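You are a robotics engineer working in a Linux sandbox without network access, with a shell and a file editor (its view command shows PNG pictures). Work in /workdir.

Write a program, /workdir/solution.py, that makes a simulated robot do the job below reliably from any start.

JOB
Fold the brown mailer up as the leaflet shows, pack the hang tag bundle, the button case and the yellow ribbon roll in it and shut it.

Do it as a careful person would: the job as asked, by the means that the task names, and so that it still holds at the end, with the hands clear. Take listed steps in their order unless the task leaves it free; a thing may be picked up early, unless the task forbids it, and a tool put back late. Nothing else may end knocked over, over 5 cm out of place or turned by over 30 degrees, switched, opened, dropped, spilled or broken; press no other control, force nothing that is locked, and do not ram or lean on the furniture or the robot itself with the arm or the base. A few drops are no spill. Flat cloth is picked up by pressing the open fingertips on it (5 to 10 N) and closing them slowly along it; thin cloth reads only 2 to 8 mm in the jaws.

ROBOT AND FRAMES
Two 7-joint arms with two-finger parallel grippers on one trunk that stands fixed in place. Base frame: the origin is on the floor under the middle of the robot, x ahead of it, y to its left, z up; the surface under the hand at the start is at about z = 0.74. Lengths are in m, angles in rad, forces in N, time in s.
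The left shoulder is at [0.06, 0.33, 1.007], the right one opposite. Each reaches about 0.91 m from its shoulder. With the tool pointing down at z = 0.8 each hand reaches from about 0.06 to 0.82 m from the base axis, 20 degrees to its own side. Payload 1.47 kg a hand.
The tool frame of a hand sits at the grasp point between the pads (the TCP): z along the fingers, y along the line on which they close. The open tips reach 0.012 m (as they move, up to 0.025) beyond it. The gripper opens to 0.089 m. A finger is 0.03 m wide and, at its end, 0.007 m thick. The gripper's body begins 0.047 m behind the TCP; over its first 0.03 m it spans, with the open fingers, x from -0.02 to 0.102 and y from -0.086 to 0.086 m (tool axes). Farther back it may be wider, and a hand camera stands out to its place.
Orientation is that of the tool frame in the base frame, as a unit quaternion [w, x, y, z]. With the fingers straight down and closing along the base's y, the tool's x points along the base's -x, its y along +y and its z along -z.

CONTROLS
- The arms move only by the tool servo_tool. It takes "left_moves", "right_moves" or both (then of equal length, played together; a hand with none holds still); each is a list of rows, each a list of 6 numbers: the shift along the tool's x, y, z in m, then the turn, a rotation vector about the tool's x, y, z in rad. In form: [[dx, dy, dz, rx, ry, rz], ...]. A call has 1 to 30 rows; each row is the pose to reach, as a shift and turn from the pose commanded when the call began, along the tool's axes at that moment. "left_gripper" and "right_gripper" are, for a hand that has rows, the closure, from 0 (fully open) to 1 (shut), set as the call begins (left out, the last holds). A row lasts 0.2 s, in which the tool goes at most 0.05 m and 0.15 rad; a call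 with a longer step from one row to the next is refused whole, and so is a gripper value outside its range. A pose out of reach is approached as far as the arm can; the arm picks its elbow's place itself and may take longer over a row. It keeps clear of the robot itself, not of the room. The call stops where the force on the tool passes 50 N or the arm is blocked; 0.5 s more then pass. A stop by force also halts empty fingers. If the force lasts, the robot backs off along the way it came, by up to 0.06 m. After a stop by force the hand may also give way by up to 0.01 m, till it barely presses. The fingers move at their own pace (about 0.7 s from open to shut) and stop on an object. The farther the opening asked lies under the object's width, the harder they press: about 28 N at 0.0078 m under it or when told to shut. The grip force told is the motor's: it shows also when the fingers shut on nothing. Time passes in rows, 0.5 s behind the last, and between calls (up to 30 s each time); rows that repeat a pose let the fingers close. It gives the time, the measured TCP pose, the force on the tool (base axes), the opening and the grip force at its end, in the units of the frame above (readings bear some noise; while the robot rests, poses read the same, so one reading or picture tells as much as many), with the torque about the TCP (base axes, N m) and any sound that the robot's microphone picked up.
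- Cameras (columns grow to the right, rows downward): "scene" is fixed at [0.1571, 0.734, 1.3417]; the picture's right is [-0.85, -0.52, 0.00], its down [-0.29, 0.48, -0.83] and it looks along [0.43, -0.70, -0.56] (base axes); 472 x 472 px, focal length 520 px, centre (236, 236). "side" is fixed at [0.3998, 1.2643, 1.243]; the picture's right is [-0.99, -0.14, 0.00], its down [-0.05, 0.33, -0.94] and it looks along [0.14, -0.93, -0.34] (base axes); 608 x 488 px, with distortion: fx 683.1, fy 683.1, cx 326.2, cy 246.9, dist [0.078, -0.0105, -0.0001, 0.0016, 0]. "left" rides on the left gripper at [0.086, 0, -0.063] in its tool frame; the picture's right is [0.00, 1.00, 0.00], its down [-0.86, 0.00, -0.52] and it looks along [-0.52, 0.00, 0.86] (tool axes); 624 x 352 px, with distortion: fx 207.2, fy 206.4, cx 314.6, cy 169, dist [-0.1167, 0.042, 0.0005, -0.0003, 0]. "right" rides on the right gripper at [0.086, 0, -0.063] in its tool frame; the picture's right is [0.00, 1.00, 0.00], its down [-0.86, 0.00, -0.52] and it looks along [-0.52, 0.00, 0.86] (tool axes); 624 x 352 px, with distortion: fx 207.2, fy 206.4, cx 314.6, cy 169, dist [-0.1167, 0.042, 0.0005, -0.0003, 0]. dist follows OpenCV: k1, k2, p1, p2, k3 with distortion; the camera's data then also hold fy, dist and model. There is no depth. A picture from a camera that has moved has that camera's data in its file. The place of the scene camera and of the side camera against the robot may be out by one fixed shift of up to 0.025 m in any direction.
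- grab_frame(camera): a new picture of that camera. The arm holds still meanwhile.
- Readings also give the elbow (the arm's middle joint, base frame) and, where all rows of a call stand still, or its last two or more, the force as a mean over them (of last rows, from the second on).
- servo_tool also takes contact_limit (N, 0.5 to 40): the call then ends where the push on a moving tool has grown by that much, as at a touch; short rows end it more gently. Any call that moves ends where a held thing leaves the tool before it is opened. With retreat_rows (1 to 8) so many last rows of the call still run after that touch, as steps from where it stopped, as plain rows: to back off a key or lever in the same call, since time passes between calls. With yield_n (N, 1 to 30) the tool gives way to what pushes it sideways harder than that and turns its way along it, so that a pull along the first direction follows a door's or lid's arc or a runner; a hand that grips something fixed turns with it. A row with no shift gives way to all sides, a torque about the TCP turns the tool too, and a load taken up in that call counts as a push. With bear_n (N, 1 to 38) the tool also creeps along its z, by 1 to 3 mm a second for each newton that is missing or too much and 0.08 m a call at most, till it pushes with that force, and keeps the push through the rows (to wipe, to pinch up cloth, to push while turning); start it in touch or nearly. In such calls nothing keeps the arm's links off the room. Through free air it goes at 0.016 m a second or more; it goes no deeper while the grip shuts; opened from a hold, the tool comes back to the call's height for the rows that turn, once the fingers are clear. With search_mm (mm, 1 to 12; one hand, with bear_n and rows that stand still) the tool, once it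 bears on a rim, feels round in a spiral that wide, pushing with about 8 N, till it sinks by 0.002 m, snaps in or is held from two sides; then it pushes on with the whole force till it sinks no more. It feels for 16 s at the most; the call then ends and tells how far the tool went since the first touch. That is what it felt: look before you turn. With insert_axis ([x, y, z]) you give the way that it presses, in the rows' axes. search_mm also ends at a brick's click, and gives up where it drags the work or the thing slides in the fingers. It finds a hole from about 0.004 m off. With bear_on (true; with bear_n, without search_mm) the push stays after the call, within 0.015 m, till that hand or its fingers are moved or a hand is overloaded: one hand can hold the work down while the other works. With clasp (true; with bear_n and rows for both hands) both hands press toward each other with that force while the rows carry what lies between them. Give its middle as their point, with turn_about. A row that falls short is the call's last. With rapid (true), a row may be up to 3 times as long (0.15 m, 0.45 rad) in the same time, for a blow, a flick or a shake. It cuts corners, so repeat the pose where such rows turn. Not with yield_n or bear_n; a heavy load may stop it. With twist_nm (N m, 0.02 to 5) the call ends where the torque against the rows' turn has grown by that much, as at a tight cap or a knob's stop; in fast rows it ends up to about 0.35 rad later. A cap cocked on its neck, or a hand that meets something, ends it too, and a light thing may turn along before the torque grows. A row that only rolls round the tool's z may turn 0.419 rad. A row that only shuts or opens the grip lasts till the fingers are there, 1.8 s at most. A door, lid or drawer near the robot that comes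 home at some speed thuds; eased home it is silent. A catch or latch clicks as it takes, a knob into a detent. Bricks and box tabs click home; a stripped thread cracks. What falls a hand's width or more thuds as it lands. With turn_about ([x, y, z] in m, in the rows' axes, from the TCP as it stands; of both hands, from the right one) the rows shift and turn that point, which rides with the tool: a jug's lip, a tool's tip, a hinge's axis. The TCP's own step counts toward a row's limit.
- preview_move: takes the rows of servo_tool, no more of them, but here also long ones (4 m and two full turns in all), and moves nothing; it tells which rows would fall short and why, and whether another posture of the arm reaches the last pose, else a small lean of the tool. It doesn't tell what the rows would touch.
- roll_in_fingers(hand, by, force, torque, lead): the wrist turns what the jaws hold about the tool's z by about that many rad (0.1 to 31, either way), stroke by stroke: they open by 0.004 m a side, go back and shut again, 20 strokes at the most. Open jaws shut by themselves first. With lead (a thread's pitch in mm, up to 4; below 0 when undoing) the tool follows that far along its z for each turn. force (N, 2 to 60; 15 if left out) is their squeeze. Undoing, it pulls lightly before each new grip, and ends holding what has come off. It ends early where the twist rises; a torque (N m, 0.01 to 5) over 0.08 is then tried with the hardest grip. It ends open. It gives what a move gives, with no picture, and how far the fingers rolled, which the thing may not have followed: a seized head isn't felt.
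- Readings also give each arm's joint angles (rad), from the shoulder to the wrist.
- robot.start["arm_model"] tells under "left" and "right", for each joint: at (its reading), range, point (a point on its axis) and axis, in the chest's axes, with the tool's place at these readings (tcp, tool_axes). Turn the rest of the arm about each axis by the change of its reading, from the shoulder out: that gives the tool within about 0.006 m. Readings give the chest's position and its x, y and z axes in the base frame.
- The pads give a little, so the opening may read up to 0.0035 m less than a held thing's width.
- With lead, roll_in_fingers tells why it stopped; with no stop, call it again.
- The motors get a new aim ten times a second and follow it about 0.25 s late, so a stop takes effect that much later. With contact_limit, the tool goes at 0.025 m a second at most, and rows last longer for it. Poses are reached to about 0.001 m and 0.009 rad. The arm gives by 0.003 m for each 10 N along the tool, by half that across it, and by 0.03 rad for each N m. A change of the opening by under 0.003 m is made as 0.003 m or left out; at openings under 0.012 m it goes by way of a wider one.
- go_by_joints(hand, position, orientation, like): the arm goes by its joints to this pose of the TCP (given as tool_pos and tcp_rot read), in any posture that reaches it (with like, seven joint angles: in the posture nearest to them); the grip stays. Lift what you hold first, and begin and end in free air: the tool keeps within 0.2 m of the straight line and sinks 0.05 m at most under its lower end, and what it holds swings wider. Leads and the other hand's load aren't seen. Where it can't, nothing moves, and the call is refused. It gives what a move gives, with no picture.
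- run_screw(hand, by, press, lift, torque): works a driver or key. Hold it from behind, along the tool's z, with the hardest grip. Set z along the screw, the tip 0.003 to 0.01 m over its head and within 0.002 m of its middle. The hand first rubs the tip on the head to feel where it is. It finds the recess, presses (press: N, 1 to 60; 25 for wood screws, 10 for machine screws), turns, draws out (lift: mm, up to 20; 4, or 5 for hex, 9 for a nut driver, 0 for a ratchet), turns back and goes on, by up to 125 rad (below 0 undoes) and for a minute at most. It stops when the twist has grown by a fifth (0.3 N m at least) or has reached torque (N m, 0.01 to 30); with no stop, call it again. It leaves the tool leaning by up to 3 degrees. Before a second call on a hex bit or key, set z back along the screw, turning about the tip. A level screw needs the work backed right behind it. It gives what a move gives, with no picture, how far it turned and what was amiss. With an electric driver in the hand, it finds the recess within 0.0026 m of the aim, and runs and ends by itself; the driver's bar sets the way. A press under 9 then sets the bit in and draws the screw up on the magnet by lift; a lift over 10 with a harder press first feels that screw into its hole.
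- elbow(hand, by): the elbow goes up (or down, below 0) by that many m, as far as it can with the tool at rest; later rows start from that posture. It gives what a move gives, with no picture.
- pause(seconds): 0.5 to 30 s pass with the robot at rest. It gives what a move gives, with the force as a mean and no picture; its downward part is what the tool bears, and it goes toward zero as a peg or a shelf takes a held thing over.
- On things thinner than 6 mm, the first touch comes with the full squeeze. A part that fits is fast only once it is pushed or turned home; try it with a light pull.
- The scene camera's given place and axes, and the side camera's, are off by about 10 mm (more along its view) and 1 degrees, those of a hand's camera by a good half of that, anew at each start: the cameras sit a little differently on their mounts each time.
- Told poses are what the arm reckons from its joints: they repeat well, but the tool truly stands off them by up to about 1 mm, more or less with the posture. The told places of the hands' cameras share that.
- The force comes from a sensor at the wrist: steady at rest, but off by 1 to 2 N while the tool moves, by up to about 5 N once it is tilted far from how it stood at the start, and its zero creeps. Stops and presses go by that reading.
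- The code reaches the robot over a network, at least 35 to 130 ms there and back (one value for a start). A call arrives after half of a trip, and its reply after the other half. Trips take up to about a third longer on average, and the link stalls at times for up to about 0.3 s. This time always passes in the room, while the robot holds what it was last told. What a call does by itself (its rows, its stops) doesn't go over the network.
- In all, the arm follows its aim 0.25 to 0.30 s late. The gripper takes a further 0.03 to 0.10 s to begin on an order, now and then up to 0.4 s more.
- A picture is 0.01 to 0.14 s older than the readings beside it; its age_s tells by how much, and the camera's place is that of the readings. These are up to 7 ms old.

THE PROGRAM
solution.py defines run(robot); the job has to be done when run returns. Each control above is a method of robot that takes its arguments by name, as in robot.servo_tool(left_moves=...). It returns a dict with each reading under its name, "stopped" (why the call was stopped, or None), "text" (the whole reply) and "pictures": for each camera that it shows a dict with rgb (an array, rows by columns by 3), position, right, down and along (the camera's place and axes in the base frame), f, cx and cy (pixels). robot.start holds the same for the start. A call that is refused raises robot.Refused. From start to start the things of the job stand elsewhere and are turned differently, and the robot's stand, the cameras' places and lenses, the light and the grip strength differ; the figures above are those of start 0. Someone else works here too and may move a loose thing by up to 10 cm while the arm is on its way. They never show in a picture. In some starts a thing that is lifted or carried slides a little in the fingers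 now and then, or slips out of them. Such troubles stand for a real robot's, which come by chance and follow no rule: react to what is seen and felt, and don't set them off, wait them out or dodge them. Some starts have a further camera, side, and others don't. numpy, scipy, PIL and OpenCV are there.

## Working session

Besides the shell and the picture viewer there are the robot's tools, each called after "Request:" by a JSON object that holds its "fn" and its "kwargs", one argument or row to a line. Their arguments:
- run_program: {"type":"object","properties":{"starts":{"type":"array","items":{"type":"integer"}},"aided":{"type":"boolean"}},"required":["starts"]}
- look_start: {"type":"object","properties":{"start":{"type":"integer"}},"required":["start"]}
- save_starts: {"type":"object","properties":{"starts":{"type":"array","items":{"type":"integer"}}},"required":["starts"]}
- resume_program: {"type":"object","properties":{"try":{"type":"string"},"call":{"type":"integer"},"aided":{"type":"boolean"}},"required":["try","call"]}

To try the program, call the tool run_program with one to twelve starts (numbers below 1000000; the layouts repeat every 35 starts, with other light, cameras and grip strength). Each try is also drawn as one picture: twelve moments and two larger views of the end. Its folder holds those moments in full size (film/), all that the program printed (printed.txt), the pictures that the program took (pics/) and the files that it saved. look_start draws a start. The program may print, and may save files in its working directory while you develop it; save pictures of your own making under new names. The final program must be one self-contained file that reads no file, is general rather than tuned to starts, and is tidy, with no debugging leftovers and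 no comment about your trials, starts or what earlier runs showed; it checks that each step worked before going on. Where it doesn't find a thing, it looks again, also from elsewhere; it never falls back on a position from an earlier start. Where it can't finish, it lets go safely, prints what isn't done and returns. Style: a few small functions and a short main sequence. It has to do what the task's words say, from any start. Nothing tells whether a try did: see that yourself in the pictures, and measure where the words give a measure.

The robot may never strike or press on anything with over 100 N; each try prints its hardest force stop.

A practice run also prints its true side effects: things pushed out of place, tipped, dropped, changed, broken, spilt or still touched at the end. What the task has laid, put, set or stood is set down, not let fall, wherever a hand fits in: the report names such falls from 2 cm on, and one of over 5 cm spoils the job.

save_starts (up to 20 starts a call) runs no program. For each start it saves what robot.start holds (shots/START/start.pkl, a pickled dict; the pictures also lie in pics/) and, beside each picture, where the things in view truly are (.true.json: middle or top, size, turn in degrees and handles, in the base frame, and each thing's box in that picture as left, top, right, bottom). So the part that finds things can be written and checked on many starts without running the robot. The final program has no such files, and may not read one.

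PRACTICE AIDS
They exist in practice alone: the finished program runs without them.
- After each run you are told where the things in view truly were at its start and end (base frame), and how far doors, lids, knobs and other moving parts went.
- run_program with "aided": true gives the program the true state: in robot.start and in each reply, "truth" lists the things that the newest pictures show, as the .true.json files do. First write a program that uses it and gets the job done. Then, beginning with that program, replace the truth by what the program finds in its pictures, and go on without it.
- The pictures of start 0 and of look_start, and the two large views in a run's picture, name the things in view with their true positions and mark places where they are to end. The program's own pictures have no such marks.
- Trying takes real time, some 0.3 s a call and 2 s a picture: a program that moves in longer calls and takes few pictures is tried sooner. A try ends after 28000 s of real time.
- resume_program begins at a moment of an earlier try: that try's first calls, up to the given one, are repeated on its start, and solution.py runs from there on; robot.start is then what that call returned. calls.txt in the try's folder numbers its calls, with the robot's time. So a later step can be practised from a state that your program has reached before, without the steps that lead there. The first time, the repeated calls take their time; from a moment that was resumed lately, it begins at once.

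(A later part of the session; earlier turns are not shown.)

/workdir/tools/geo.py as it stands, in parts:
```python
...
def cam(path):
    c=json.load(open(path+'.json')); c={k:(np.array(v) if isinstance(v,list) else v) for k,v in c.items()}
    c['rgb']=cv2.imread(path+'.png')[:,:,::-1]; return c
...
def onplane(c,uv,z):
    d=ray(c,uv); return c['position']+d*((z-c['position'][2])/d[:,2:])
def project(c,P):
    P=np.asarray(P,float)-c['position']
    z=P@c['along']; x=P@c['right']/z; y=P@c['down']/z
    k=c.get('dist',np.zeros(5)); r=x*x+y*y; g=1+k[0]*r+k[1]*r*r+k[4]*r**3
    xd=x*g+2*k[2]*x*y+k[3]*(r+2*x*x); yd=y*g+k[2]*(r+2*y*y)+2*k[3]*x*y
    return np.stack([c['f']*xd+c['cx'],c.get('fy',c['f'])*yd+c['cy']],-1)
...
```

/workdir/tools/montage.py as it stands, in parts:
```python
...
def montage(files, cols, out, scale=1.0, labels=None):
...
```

View /workdir/start0/pics/000_scene.png

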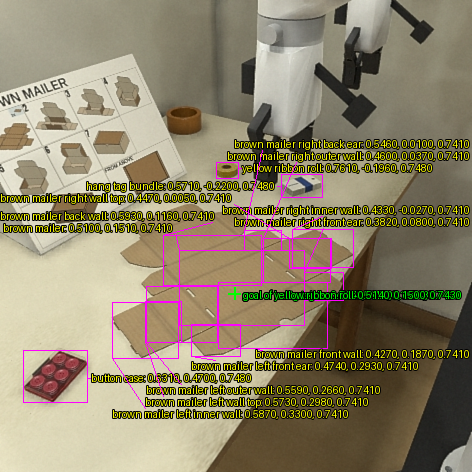

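```bash
cd /workdir && ls view runs/003*/pics runs/004*/pics shots/33 shots/33/pics; python3 -c "
import json
t=json.load(open('shots/33/pics/000_scene.true.json'))
print(json.dumps(t)[:5000])"
```

```text
runs/003_start0/pics:
000_left.json
000_left.png
000_right.json
000_right.png
000_scene.json
000_scene.png
000_side.json
000_side.png
003_left.json
003_left.png
005_left.json
005_left.png
008_left.json
008_left.png
010_left.json
010_left.png
012_left.json
012_left.png

runs/004_start0/pics:
000_left.json
000_left.png
000_right.json
000_right.png
000_scene.json
000_scene.png
000_side.json
000_side.png
005_left.json
005_left.png
008_left.json
008_left.png
010_left.json
010_left.png
013_left.json
013_left.png
016_left.json
016_left.png
019_left.json
019_left.png
021_left.json
021_left.png
023_left.json
023_left.png
026_left.json
026_left.png

shots/33:
pics
start.pkl

shots/33/pics:
000_left.json
000_left.png
000_left.true.json
000_right.json
000_right.png
000_right.true.json
000_scene.json
000_scene.png
000_scene.true.json
000_side.json
000_side.png
000_side.true.json

view:
a.png
b.png
{"time_s": 0.0, "things": [{"name": "brown mailer", "centre": [0.428, -0.004, 0.741], "size": [0.186, 0.118, 0.003], "yaw": -92.0, "tilt": 0, "foot_top_z": [0.74, 0.743], "box": [222, 232, 320, 295]}, {"name": "hang tag bundle", "centre": [0.49, -0.325, 0.748], "size": [0.082, 0.047, 0.016], "yaw": -37.0, "tilt": 0, "foot_top_z": [0.74, 0.756], "box": [295, 175, 328, 199]}, {"name": "brown mailer inside", "top": [0.432, -0.005, 0.743], "size": [0.142, 0.091], "yaw": -92.0}, {"name": "button case", "centre": [0.498, 0.416, 0.748], "size": [0.076, 0.052, 0.016], "yaw": 152.0, "tilt": 0, "foot_top_z": [0.74, 0.756], "box": [85, 354, 135, 401]}, {"name": "yellow ribbon roll", "centre": [0.59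, -0.217, 0.748], "size": [0.054, 0.054, 0.017], "yaw": -40.0, "tilt": 0, "foot_top_z": [0.74, 0.757], "box": [241, 187, 264, 204]}, {"name": "brown mailer left wall top", "centre": [0.434, 0.155, 0.741], "moves": "turns", "axis": [1.0, -0.04, 0.0], "pivot": [0.434, 0.152, 0.741], "now": 0.0, "shut_open": [90.0, 0.0], "box": [203, 292, 256, 315]}, {"name": "brown mailer left outer wall", "centre": [0.433, 0.12, 0.741], "moves": "turns", "axis": [1.0, -0.04, 0.0], "pivot": [0.431, 0.089, 0.741], "now": -0.0, "shut_open": [90.0, 0.0], "box": [203, 275, 275, 314]}, {"name": "brown mailer left inner wall", "centre": [0.435, 0.19, 0.741], "handles": [[0.436, 0.213, 0.741]], "moves": "turns", "axis": [1.0, -0.04, 0.0], "pivot": [0.434, 0.158, 0.741], "now": 0.0, "shut_open": [90.0, 0.0], "box": [184, 294, 254, 334]}, {"name": "brown mailer left back ear", "centre": [0.521, 0.108, 0.741], "handles": [[0.518, 0.129, 0.741]], "moves": "turns", "axis": [1.0, -0.04, 0.0], "pivot": [0.522, 0.082, 0.741], "now": 0.0, "shut_open": [90.0, 0.0], "box": [188, 265, 221, 288]}, {"name": "brown mailer left front ear", "centre": [0.343, 0.115, 0.741], "handles": [[0.348, 0.136, 0.741]], "moves": "turns", "axis": [1.0, -0.04, 0.0], "pivot": [0.34, 0.089, 0.741], "now": -0.0, "shut_open": [90.0, 0.0], "box": [263, 294, 304, 319]}, {"name": "brown mailer right inner wall", "centre": [0.42, -0.198, 0.741], "handles": [[0.419, -0.222, 0.741]], "moves": "turns", "axis": [-1.0, 0.04, 0.0], "pivot": [0.421, -0.167, 0.741], "now": 0.0, "shut_open": [90.0, 0.0], "box": [287, 207, 343, 233]}, {"name": "brown mailer right wall top", "centre": [0.421, -0.164, 0.741], "moves": "turns", "axis": [-1.0, 0.04, 0.0], "pivot": [0.421, -0.161, 0.741], "now": 0.0, "shut_open": [90.0, 0.0], "box": [285, 219, 333,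 234]}, {"name": "brown mailer back wall", "centre": [0.518, -0.008, 0.741], "moves": "turns", "axis": [-0.04, -1.0, 0.0], "pivot": [0.487, -0.007, 0.741], "now": -0.0, "shut_open": [90.0, 0.0], "box": [196, 225, 268, 275]}, {"name": "brown mailer right outer wall", "centre": [0.423, -0.129, 0.741], "moves": "turns", "axis": [-1.0, 0.04, 0.0], "pivot": [0.424, -0.098, 0.741], "now": -0.0, "shut_open": [90.0, 0.0], "box": [270, 219, 333, 248]}, {"name": "brown mailer front wall", "centre": [0.337, -0.001, 0.741], "moves": "turns", "axis": [0.04, 1.0, 0.0], "pivot": [0.369, -0.002, 0.741], "now": 0.0, "shut_open": [90.0, 0.0], "box": [276, 249, 347, 306]}, {"name": "brown mailer left lid wing", "centre": [0.612, 0.094, 0.741], "handles": [[0.625, 0.116, 0.741]], "moves": "turns", "axis": [1.0, -0.04, 0.0], "pivot": [0.609, 0.07, 0.741], "now": 0.0, "shut_open": [90.0, 0.0], "box": [147, 247, 197, 269]}]}
```

```bash
cd /workdir && python3 tools/montage.py view/a.png 2 1.5 runs/004_start0/pics/0{05,08,10,13,16,19,21,23}_left.png; cat tools/montage.py tools/geo.py
```

```text
import sys, cv2, numpy as np
def montage(files, cols, out, scale=1.0, labels=None):
    ims=[cv2.imread(f) if isinstance(f,str) else f for f in files]
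    ims=[cv2.resize(i,None,fx=scale,fy=scale,interpolation=cv2.INTER_AREA if scale<1 else cv2.INTER_CUBIC) for i in ims]
    h=max(i.shape[0] for i in ims); w=max(i.shape[1] for i in ims)
    rows=(len(ims)+cols-1)//cols
    M=np.zeros((rows*h,cols*w,3),np.uint8)
    for k,i in enumerate(ims):
        r,c=divmod(k,cols); M[r*h:r*h+i.shape[0],c*w:c*w+i.shape[1]]=i
        l=labels[k] if labels else (files[k][-28:] if isinstance(files[k],str) else str(k))
        cv2.putText(M,l,(c*w+3,r*h+14),0,0.45,(0,255,255),1)
    cv2.imwrite(out,M)
if __name__=='__main__':
    montage(sys.argv[4:],int(sys.argv[2]),sys.argv[1],float(sys.argv[3]))
import json,numpy as np,cv2
def cam(path):
    c=json.load(open(path+'.json')); c={k:(np.array(v) if isinstance(v,list) else v) for k,v in c.items()}
    c['rgb']=cv2.imread(path+'.png')[:,:,::-1]; return c
def K(c): return np.array([[c['f'],0,c['cx']],[0,c.get('fy',c['f']),c['cy']],[0,0,1.]])
def ray(c,uv):
    uv=np.array(uv,float).reshape(-1,1,2)
    n=cv2.undistortPointsIter(uv,K(c),np.array(c.get('dist',np.zeros(5)),float),None,None,(3,50,1e-9)).reshape(-1,2)
    return n[:,:1]*c['right']+n[:,1:]*c['down']+c['along']
def onplane(c,uv,z):
    d=ray(c,uv); return c['position']+d*((z-c['position'][2])/d[:,2:])
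def project(c,P):
    P=np.asarray(P,float)-c['position']
    z=P@c['along']; x=P@c['right']/z; y=P@c['down']/z
    k=c.get('dist',np.zeros(5)); r=x*x+y*y; g=1+k[0]*r+k[1]*r*r+k[4]*r**3
    xd=x*g+2*k[2]*x*y+k[3]*(r+2*x*x); yd=y*g+k[2]*(r+2*y*y)+2*k[3]*x*y
    return np.stack([c['f']*xd+c['cx'],c.get('fy',c['f'])*yd+c['cy']],-1)
def tri(cs,uvs):
    A=np.zeros((3,3));b=np.zeros(3)
    for c,uv in zip(cs,uvs):
        d=ray(c,uv)[0]; d/=np.linalg.norm(d); M=np.eye(3)-np.outer(d,d); A+=M; b+=M@c['position']
    return np.linalg.solve(A,b)
```

View /workdir/view/a.png

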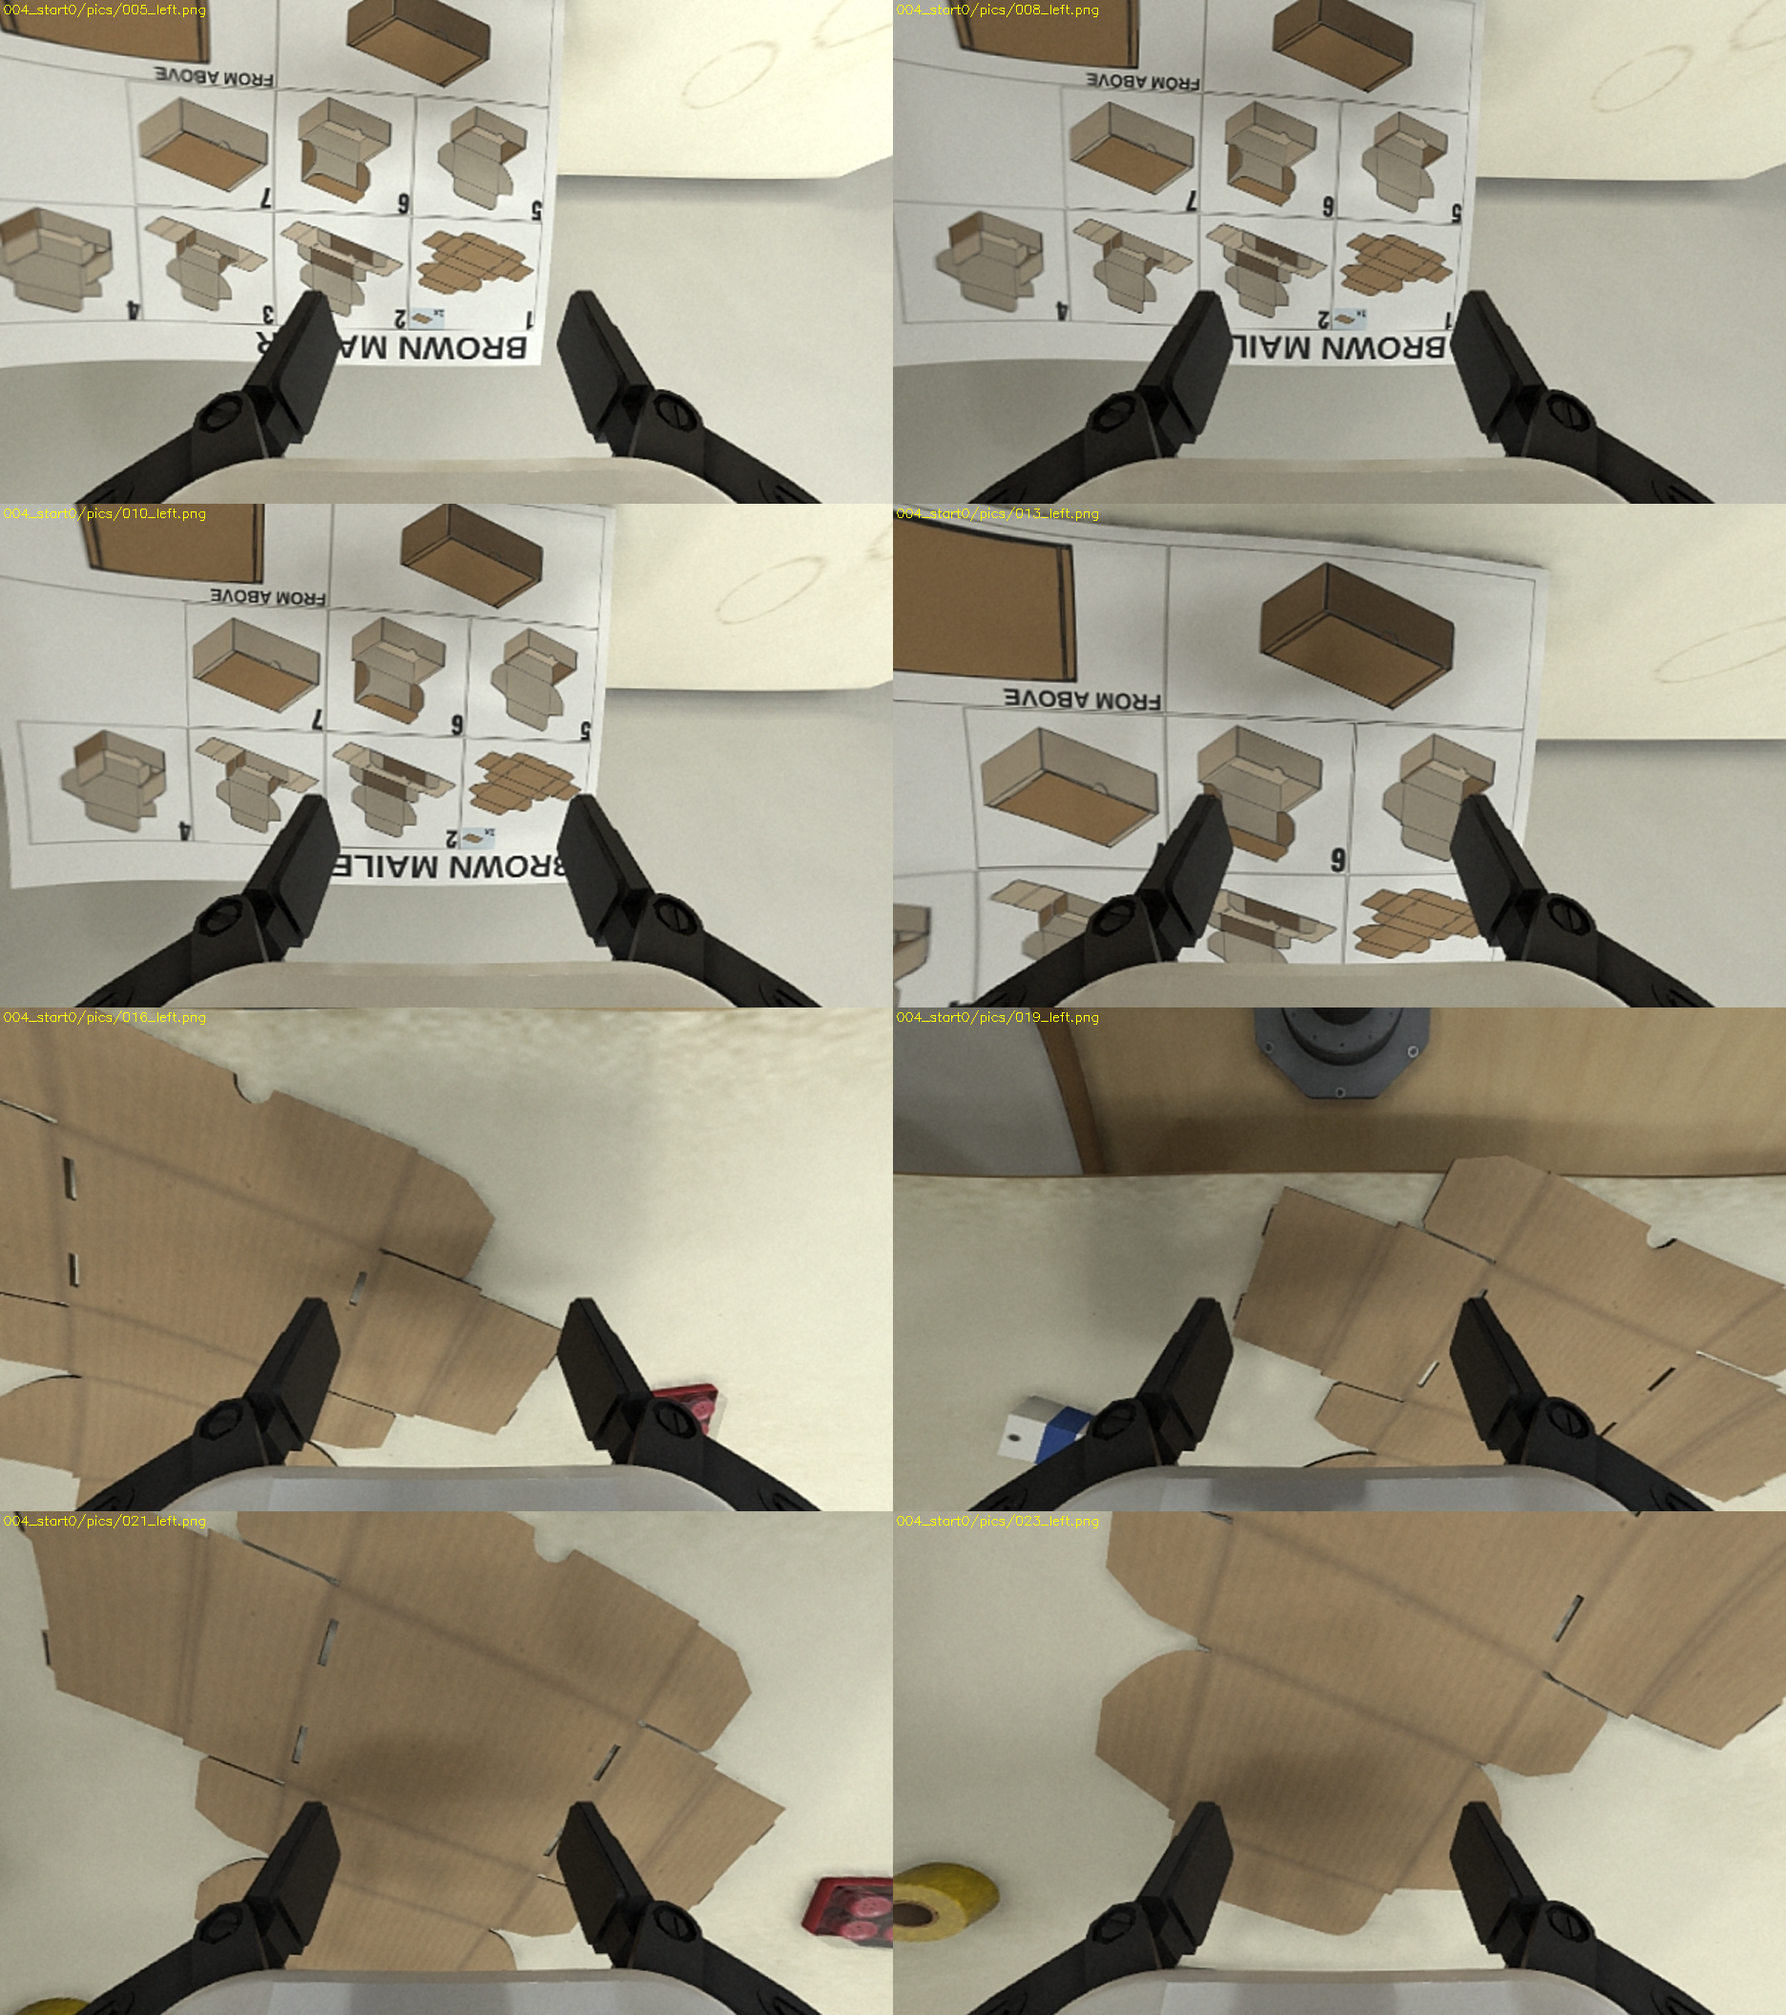

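```bash
cd /workdir && python3 - <<'E'
import pickle,numpy as np
np.set_printoptions(suppress=True,precision=4,linewidth=200)
s=pickle.load(open('shots/33/start.pkl','rb'))
print(s.keys())
for h in('left','right'):
    m=s['arm_model'][h]; print(h,m.keys() if isinstance(m,dict) else type(m))
    print(m)
E
python3 tools/montage.py view/a.png 3 1.0 shots/33/pics/000_side.png shots/33/pics/000_left.png shots/33/pics/000_right.png runs/015_start33/film/*.png 2>&1 | tail -1; ls runs/015_start33/film
```

```text
dict_keys(['stopped', 'text', 'clock', 'left_tool_pos', 'left_tcp_rot', 'left_wrist_force', 'left_moment', 'left_gripper_width', 'left_grasp_force', 'left_joint angles', 'left_elbow', 'right_tool_pos', 'right_tcp_rot', 'right_wrist_force', 'right_moment', 'right_gripper_width', 'right_grasp_force', 'right_joint angles', 'right_elbow', 'chest position', 'chest axes', 'pictures', 'arm_model'])
left dict_keys(['at', 'range', 'point', 'axis', 'slides', 'tcp', 'tool_axes'])
{'at': [0.6929, -0.19286, -0.22881, 2.14833, -0.04695, 1.18176, -2.65604], 'range': [[-3.05433, 3.05433], [-2.02458, 2.05949], [-3.05433, 3.05433], [-0.05236, 3.15905], [-3.05433, 3.05433], [-1.65806, 3.10669], [-3.05433, 3.05433]], 'point': [[0.06, 0.33, 0.0], [0.06, 0.33, 0.0], [0.0168, 0.3659, 0.2876], [0.063, 0.343, 0.2974], [0.3709, 0.1845, 0.2391], [0.3709, 0.1845, 0.2391], [0.4381, 0.149, 0.142]], 'axis': [[0.0, 0.0, -1.0], [0.6388, 0.7694, 0.0], [0.1474, -0.1224, -0.9815], [0.4508, 0.8916, -0.0435], [-0.8181, 0.4322, 0.3794], [0.4671, 0.8842, 0.0], [0.0002, -0.0001, 1.0]], 'slides': [False, False, False, False, False, False, False], 'tcp': [0.438, 0.149, -0.0078], 'tool_axes': [[-1.0, 0.0004, 0.0002], [0.0004, 1.0, 0.0001], [-0.0002, 0.0001, -1.0]]}
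right dict_keys(['at', 'range', 'point', 'axis', 'slides', 'tcp', 'tool_axes'])
{'at': [1.33971, -0.66968, -0.7957, 2.22128, -0.4653, 1.44164, -2.41135], 'range': [[-3.05433, 3.05433], [-2.02458, 2.05949], [-3.05433, 3.05433], [-0.05236, 3.15905], [-3.05433, 3.05433], [-1.65806, 3.10669], [-3.05433, 3.05433]], 'point': [[0.06, -0.33, 0.0], [0.06, -0.33, 0.0], [0.0183, -0.5071, 0.2297], [0.0614, -0.4876, 0.2525], [0.3445, -0.2812, 0.2771], [0.3445, -0.2812, 0.2771], [0.4012, -0.2307, 0.18]], 'axis': [[0.0, 0.0, 1.0], [-0.9734, 0.2291, 0.0], [-0.1422, -0.6043, 0.784], [-0.5529, 0.7054, 0.4435], [0.7395, 0.6607, -0.129], [-0.6664, 0.7456, -0.0017], [0.001, -0.0014, -1.0]], 'slides': [False, False, False, False, False, False, False], 'tcp': [0.4014, -0.2309, 0.0302], 'tool_axes': [[-1.0, 0.0008, -0.001], [0.0008, 1.0, -0.0014], [0.001, -0.0014, -1.0]]}
00_0s.png
01_6s.png
02_17s.png
03_22s.png
04_28s.png
05_33s.png
06_44s.png
07_49s.png
08_54s.png
09_60s.png
10_71s.png
11_72s.png
```

View /workdir/runs/015_start33/film.png

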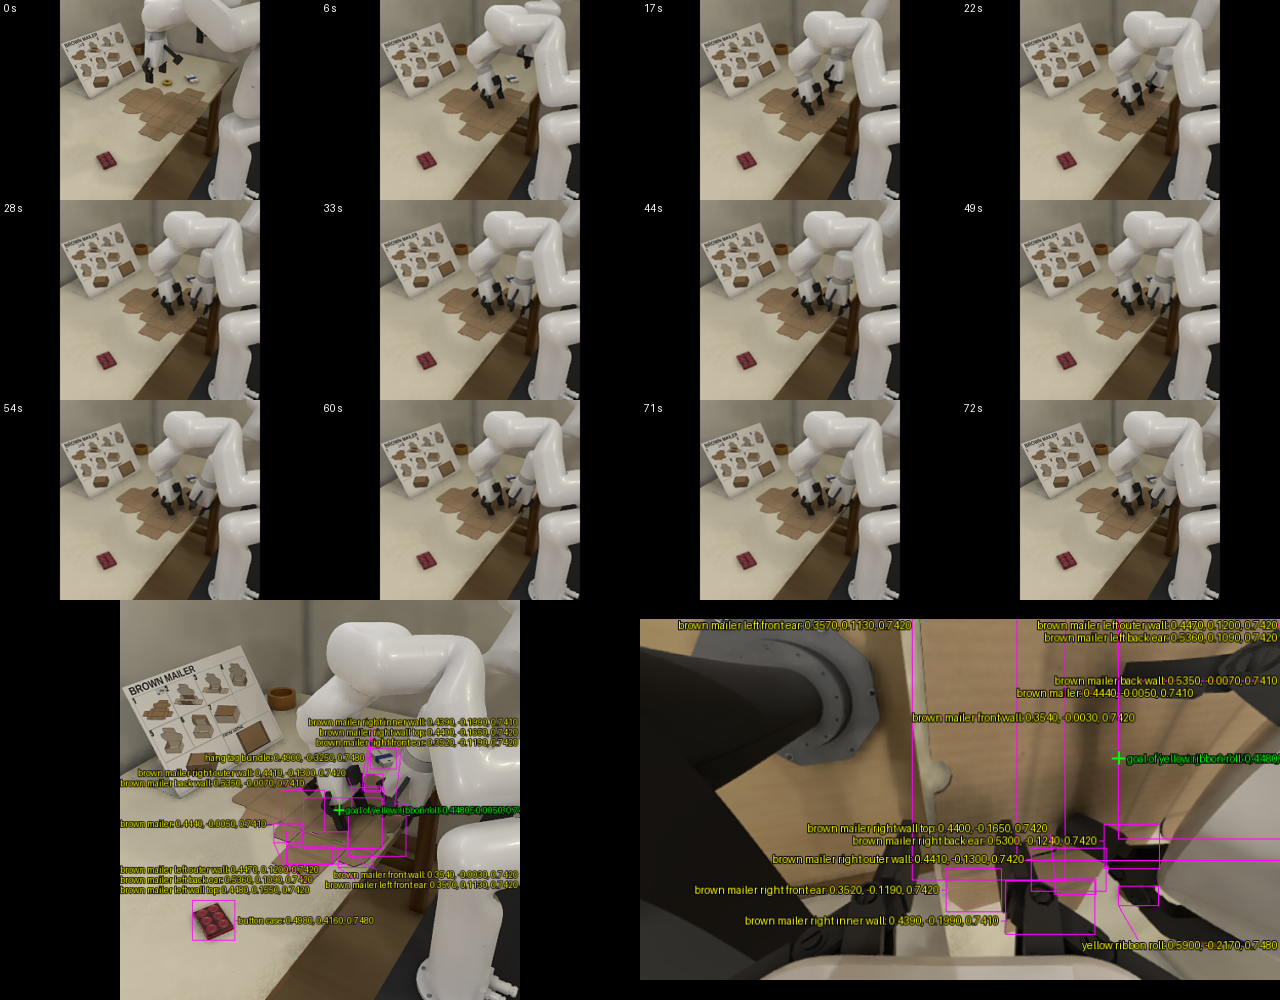

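View /workdir/view/a.png

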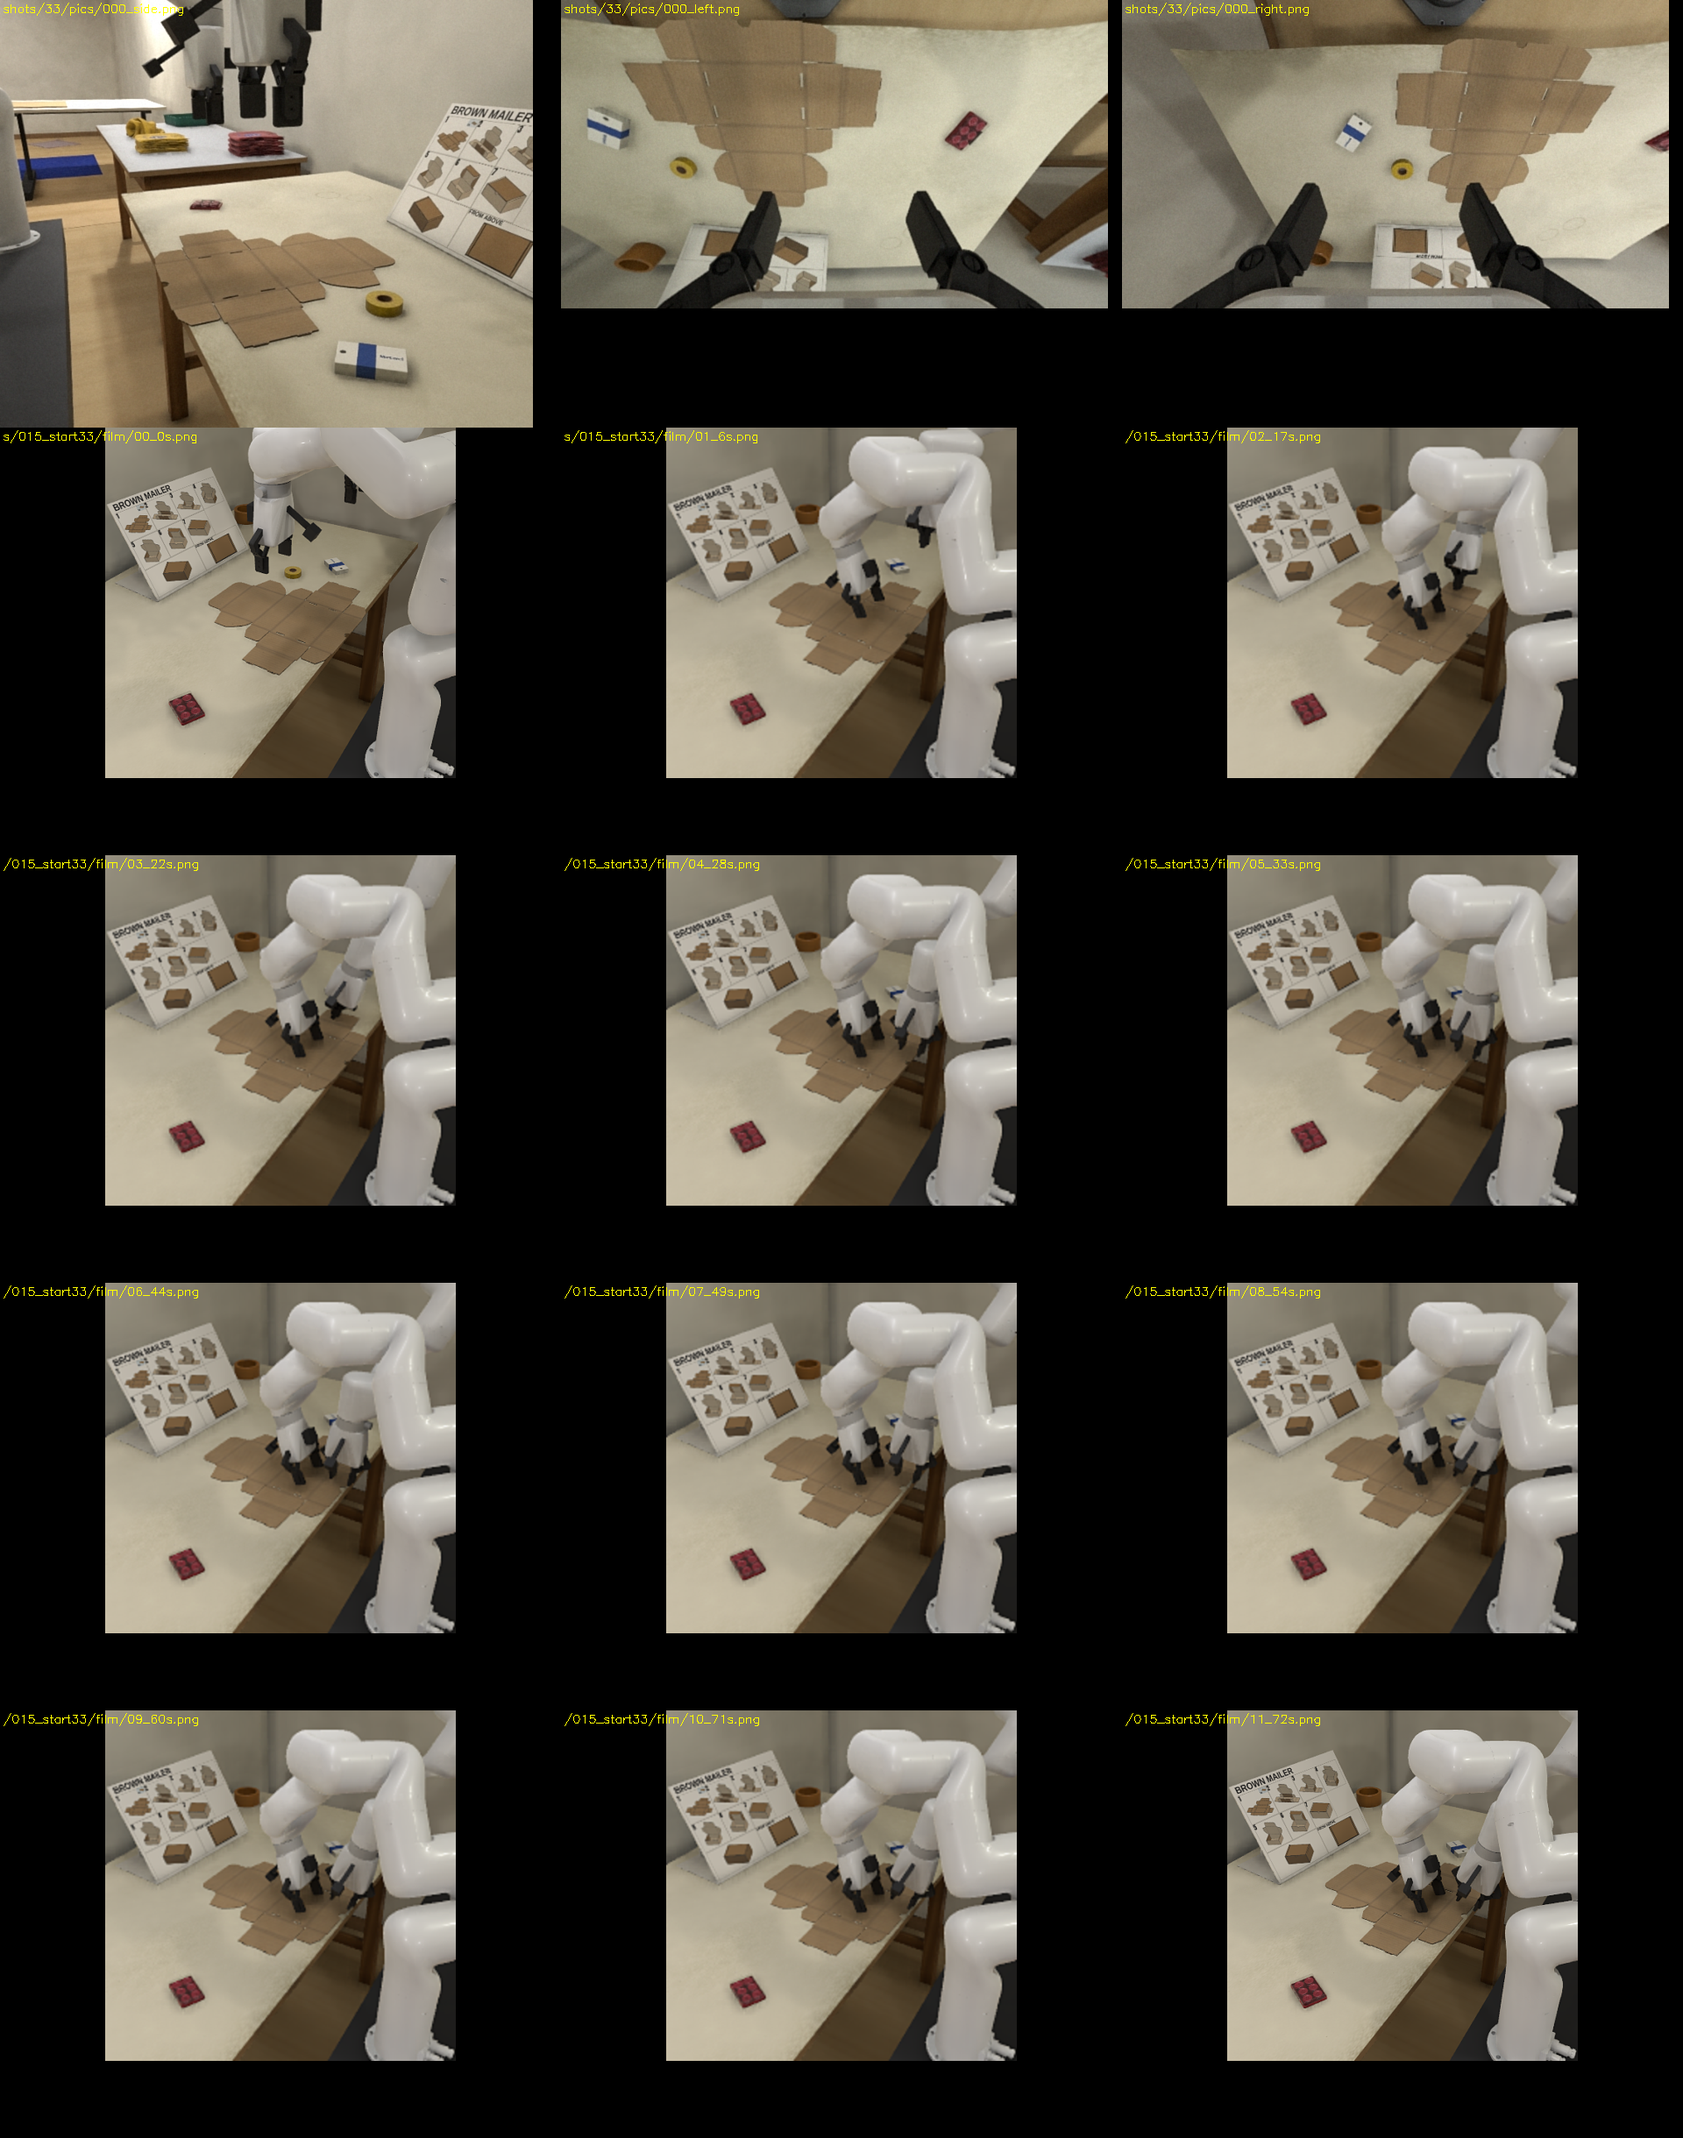

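```bash
cd /workdir && cat > tools/maps.py <<'E'
import sys; sys.path.insert(0,'tools')
from geo import *; from montage import montage
c=cam('shots/33/pics/000_side'); print(onplane(c,[(72,250),(84,487)],0.74),onplane(c,[(72,250),(84,487)],0.73))
ims=[]
S=0.004
xs=np.arange(1.05,0.05,-S); ys=np.arange(0.75,-0.7,-S)
P=np.stack(np.meshgrid(xs,ys,indexing='ij')+(np.full((len(xs),len(ys)),0.74),),-1)
for i in range(35):
    out=np.zeros(P.shape,np.float32); best=np.zeros(P.shape[:2])
    for n,wt in(('scene',0.5),('left',1),('right',1)):
        c=cam(f'shots/{i}/pics/000_{n}'); uv=project(c,P).astype(np.float32)
        im=cv2.remap(np.ascontiguousarray(c['rgb'][:,:,::-1]),uv[...,0],uv[...,1],cv2.INTER_LINEAR)
        d=P-c['position']; z=d@c['along']; w=wt/np.linalg.norm(d,axis=-1)*(im.max(-1)>70)*(z>0.4*np.linalg.norm(d,axis=-1))
        if n!='scene': w=w*(uv[...,1]<320)
        m=w>best; out[m]=im[m]; best[m]=w[m]
    out=out.astype(np.uint8)
    for x in(0.15,0.3,0.5,0.7): cv2.line(out,(0,int((1.05-x)/S)),(12,int((1.05-x)/S)),(0,0,255),1)
    cv2.line(out,(int(0.75/S),240),(int(0.75/S),250),(0,0,255),1)
    ims.append(out)
montage(ims,5,'view/a.png')
E
python3 tools/maps.py
```

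```text
[[ 0.15419253  0.47846731  0.74      ]
 [ 0.16208982 -0.28549458  0.74      ]] [[ 0.15308569  0.51339432  0.73      ]
 [ 0.16121056 -0.27258376  0.73      ]]
```

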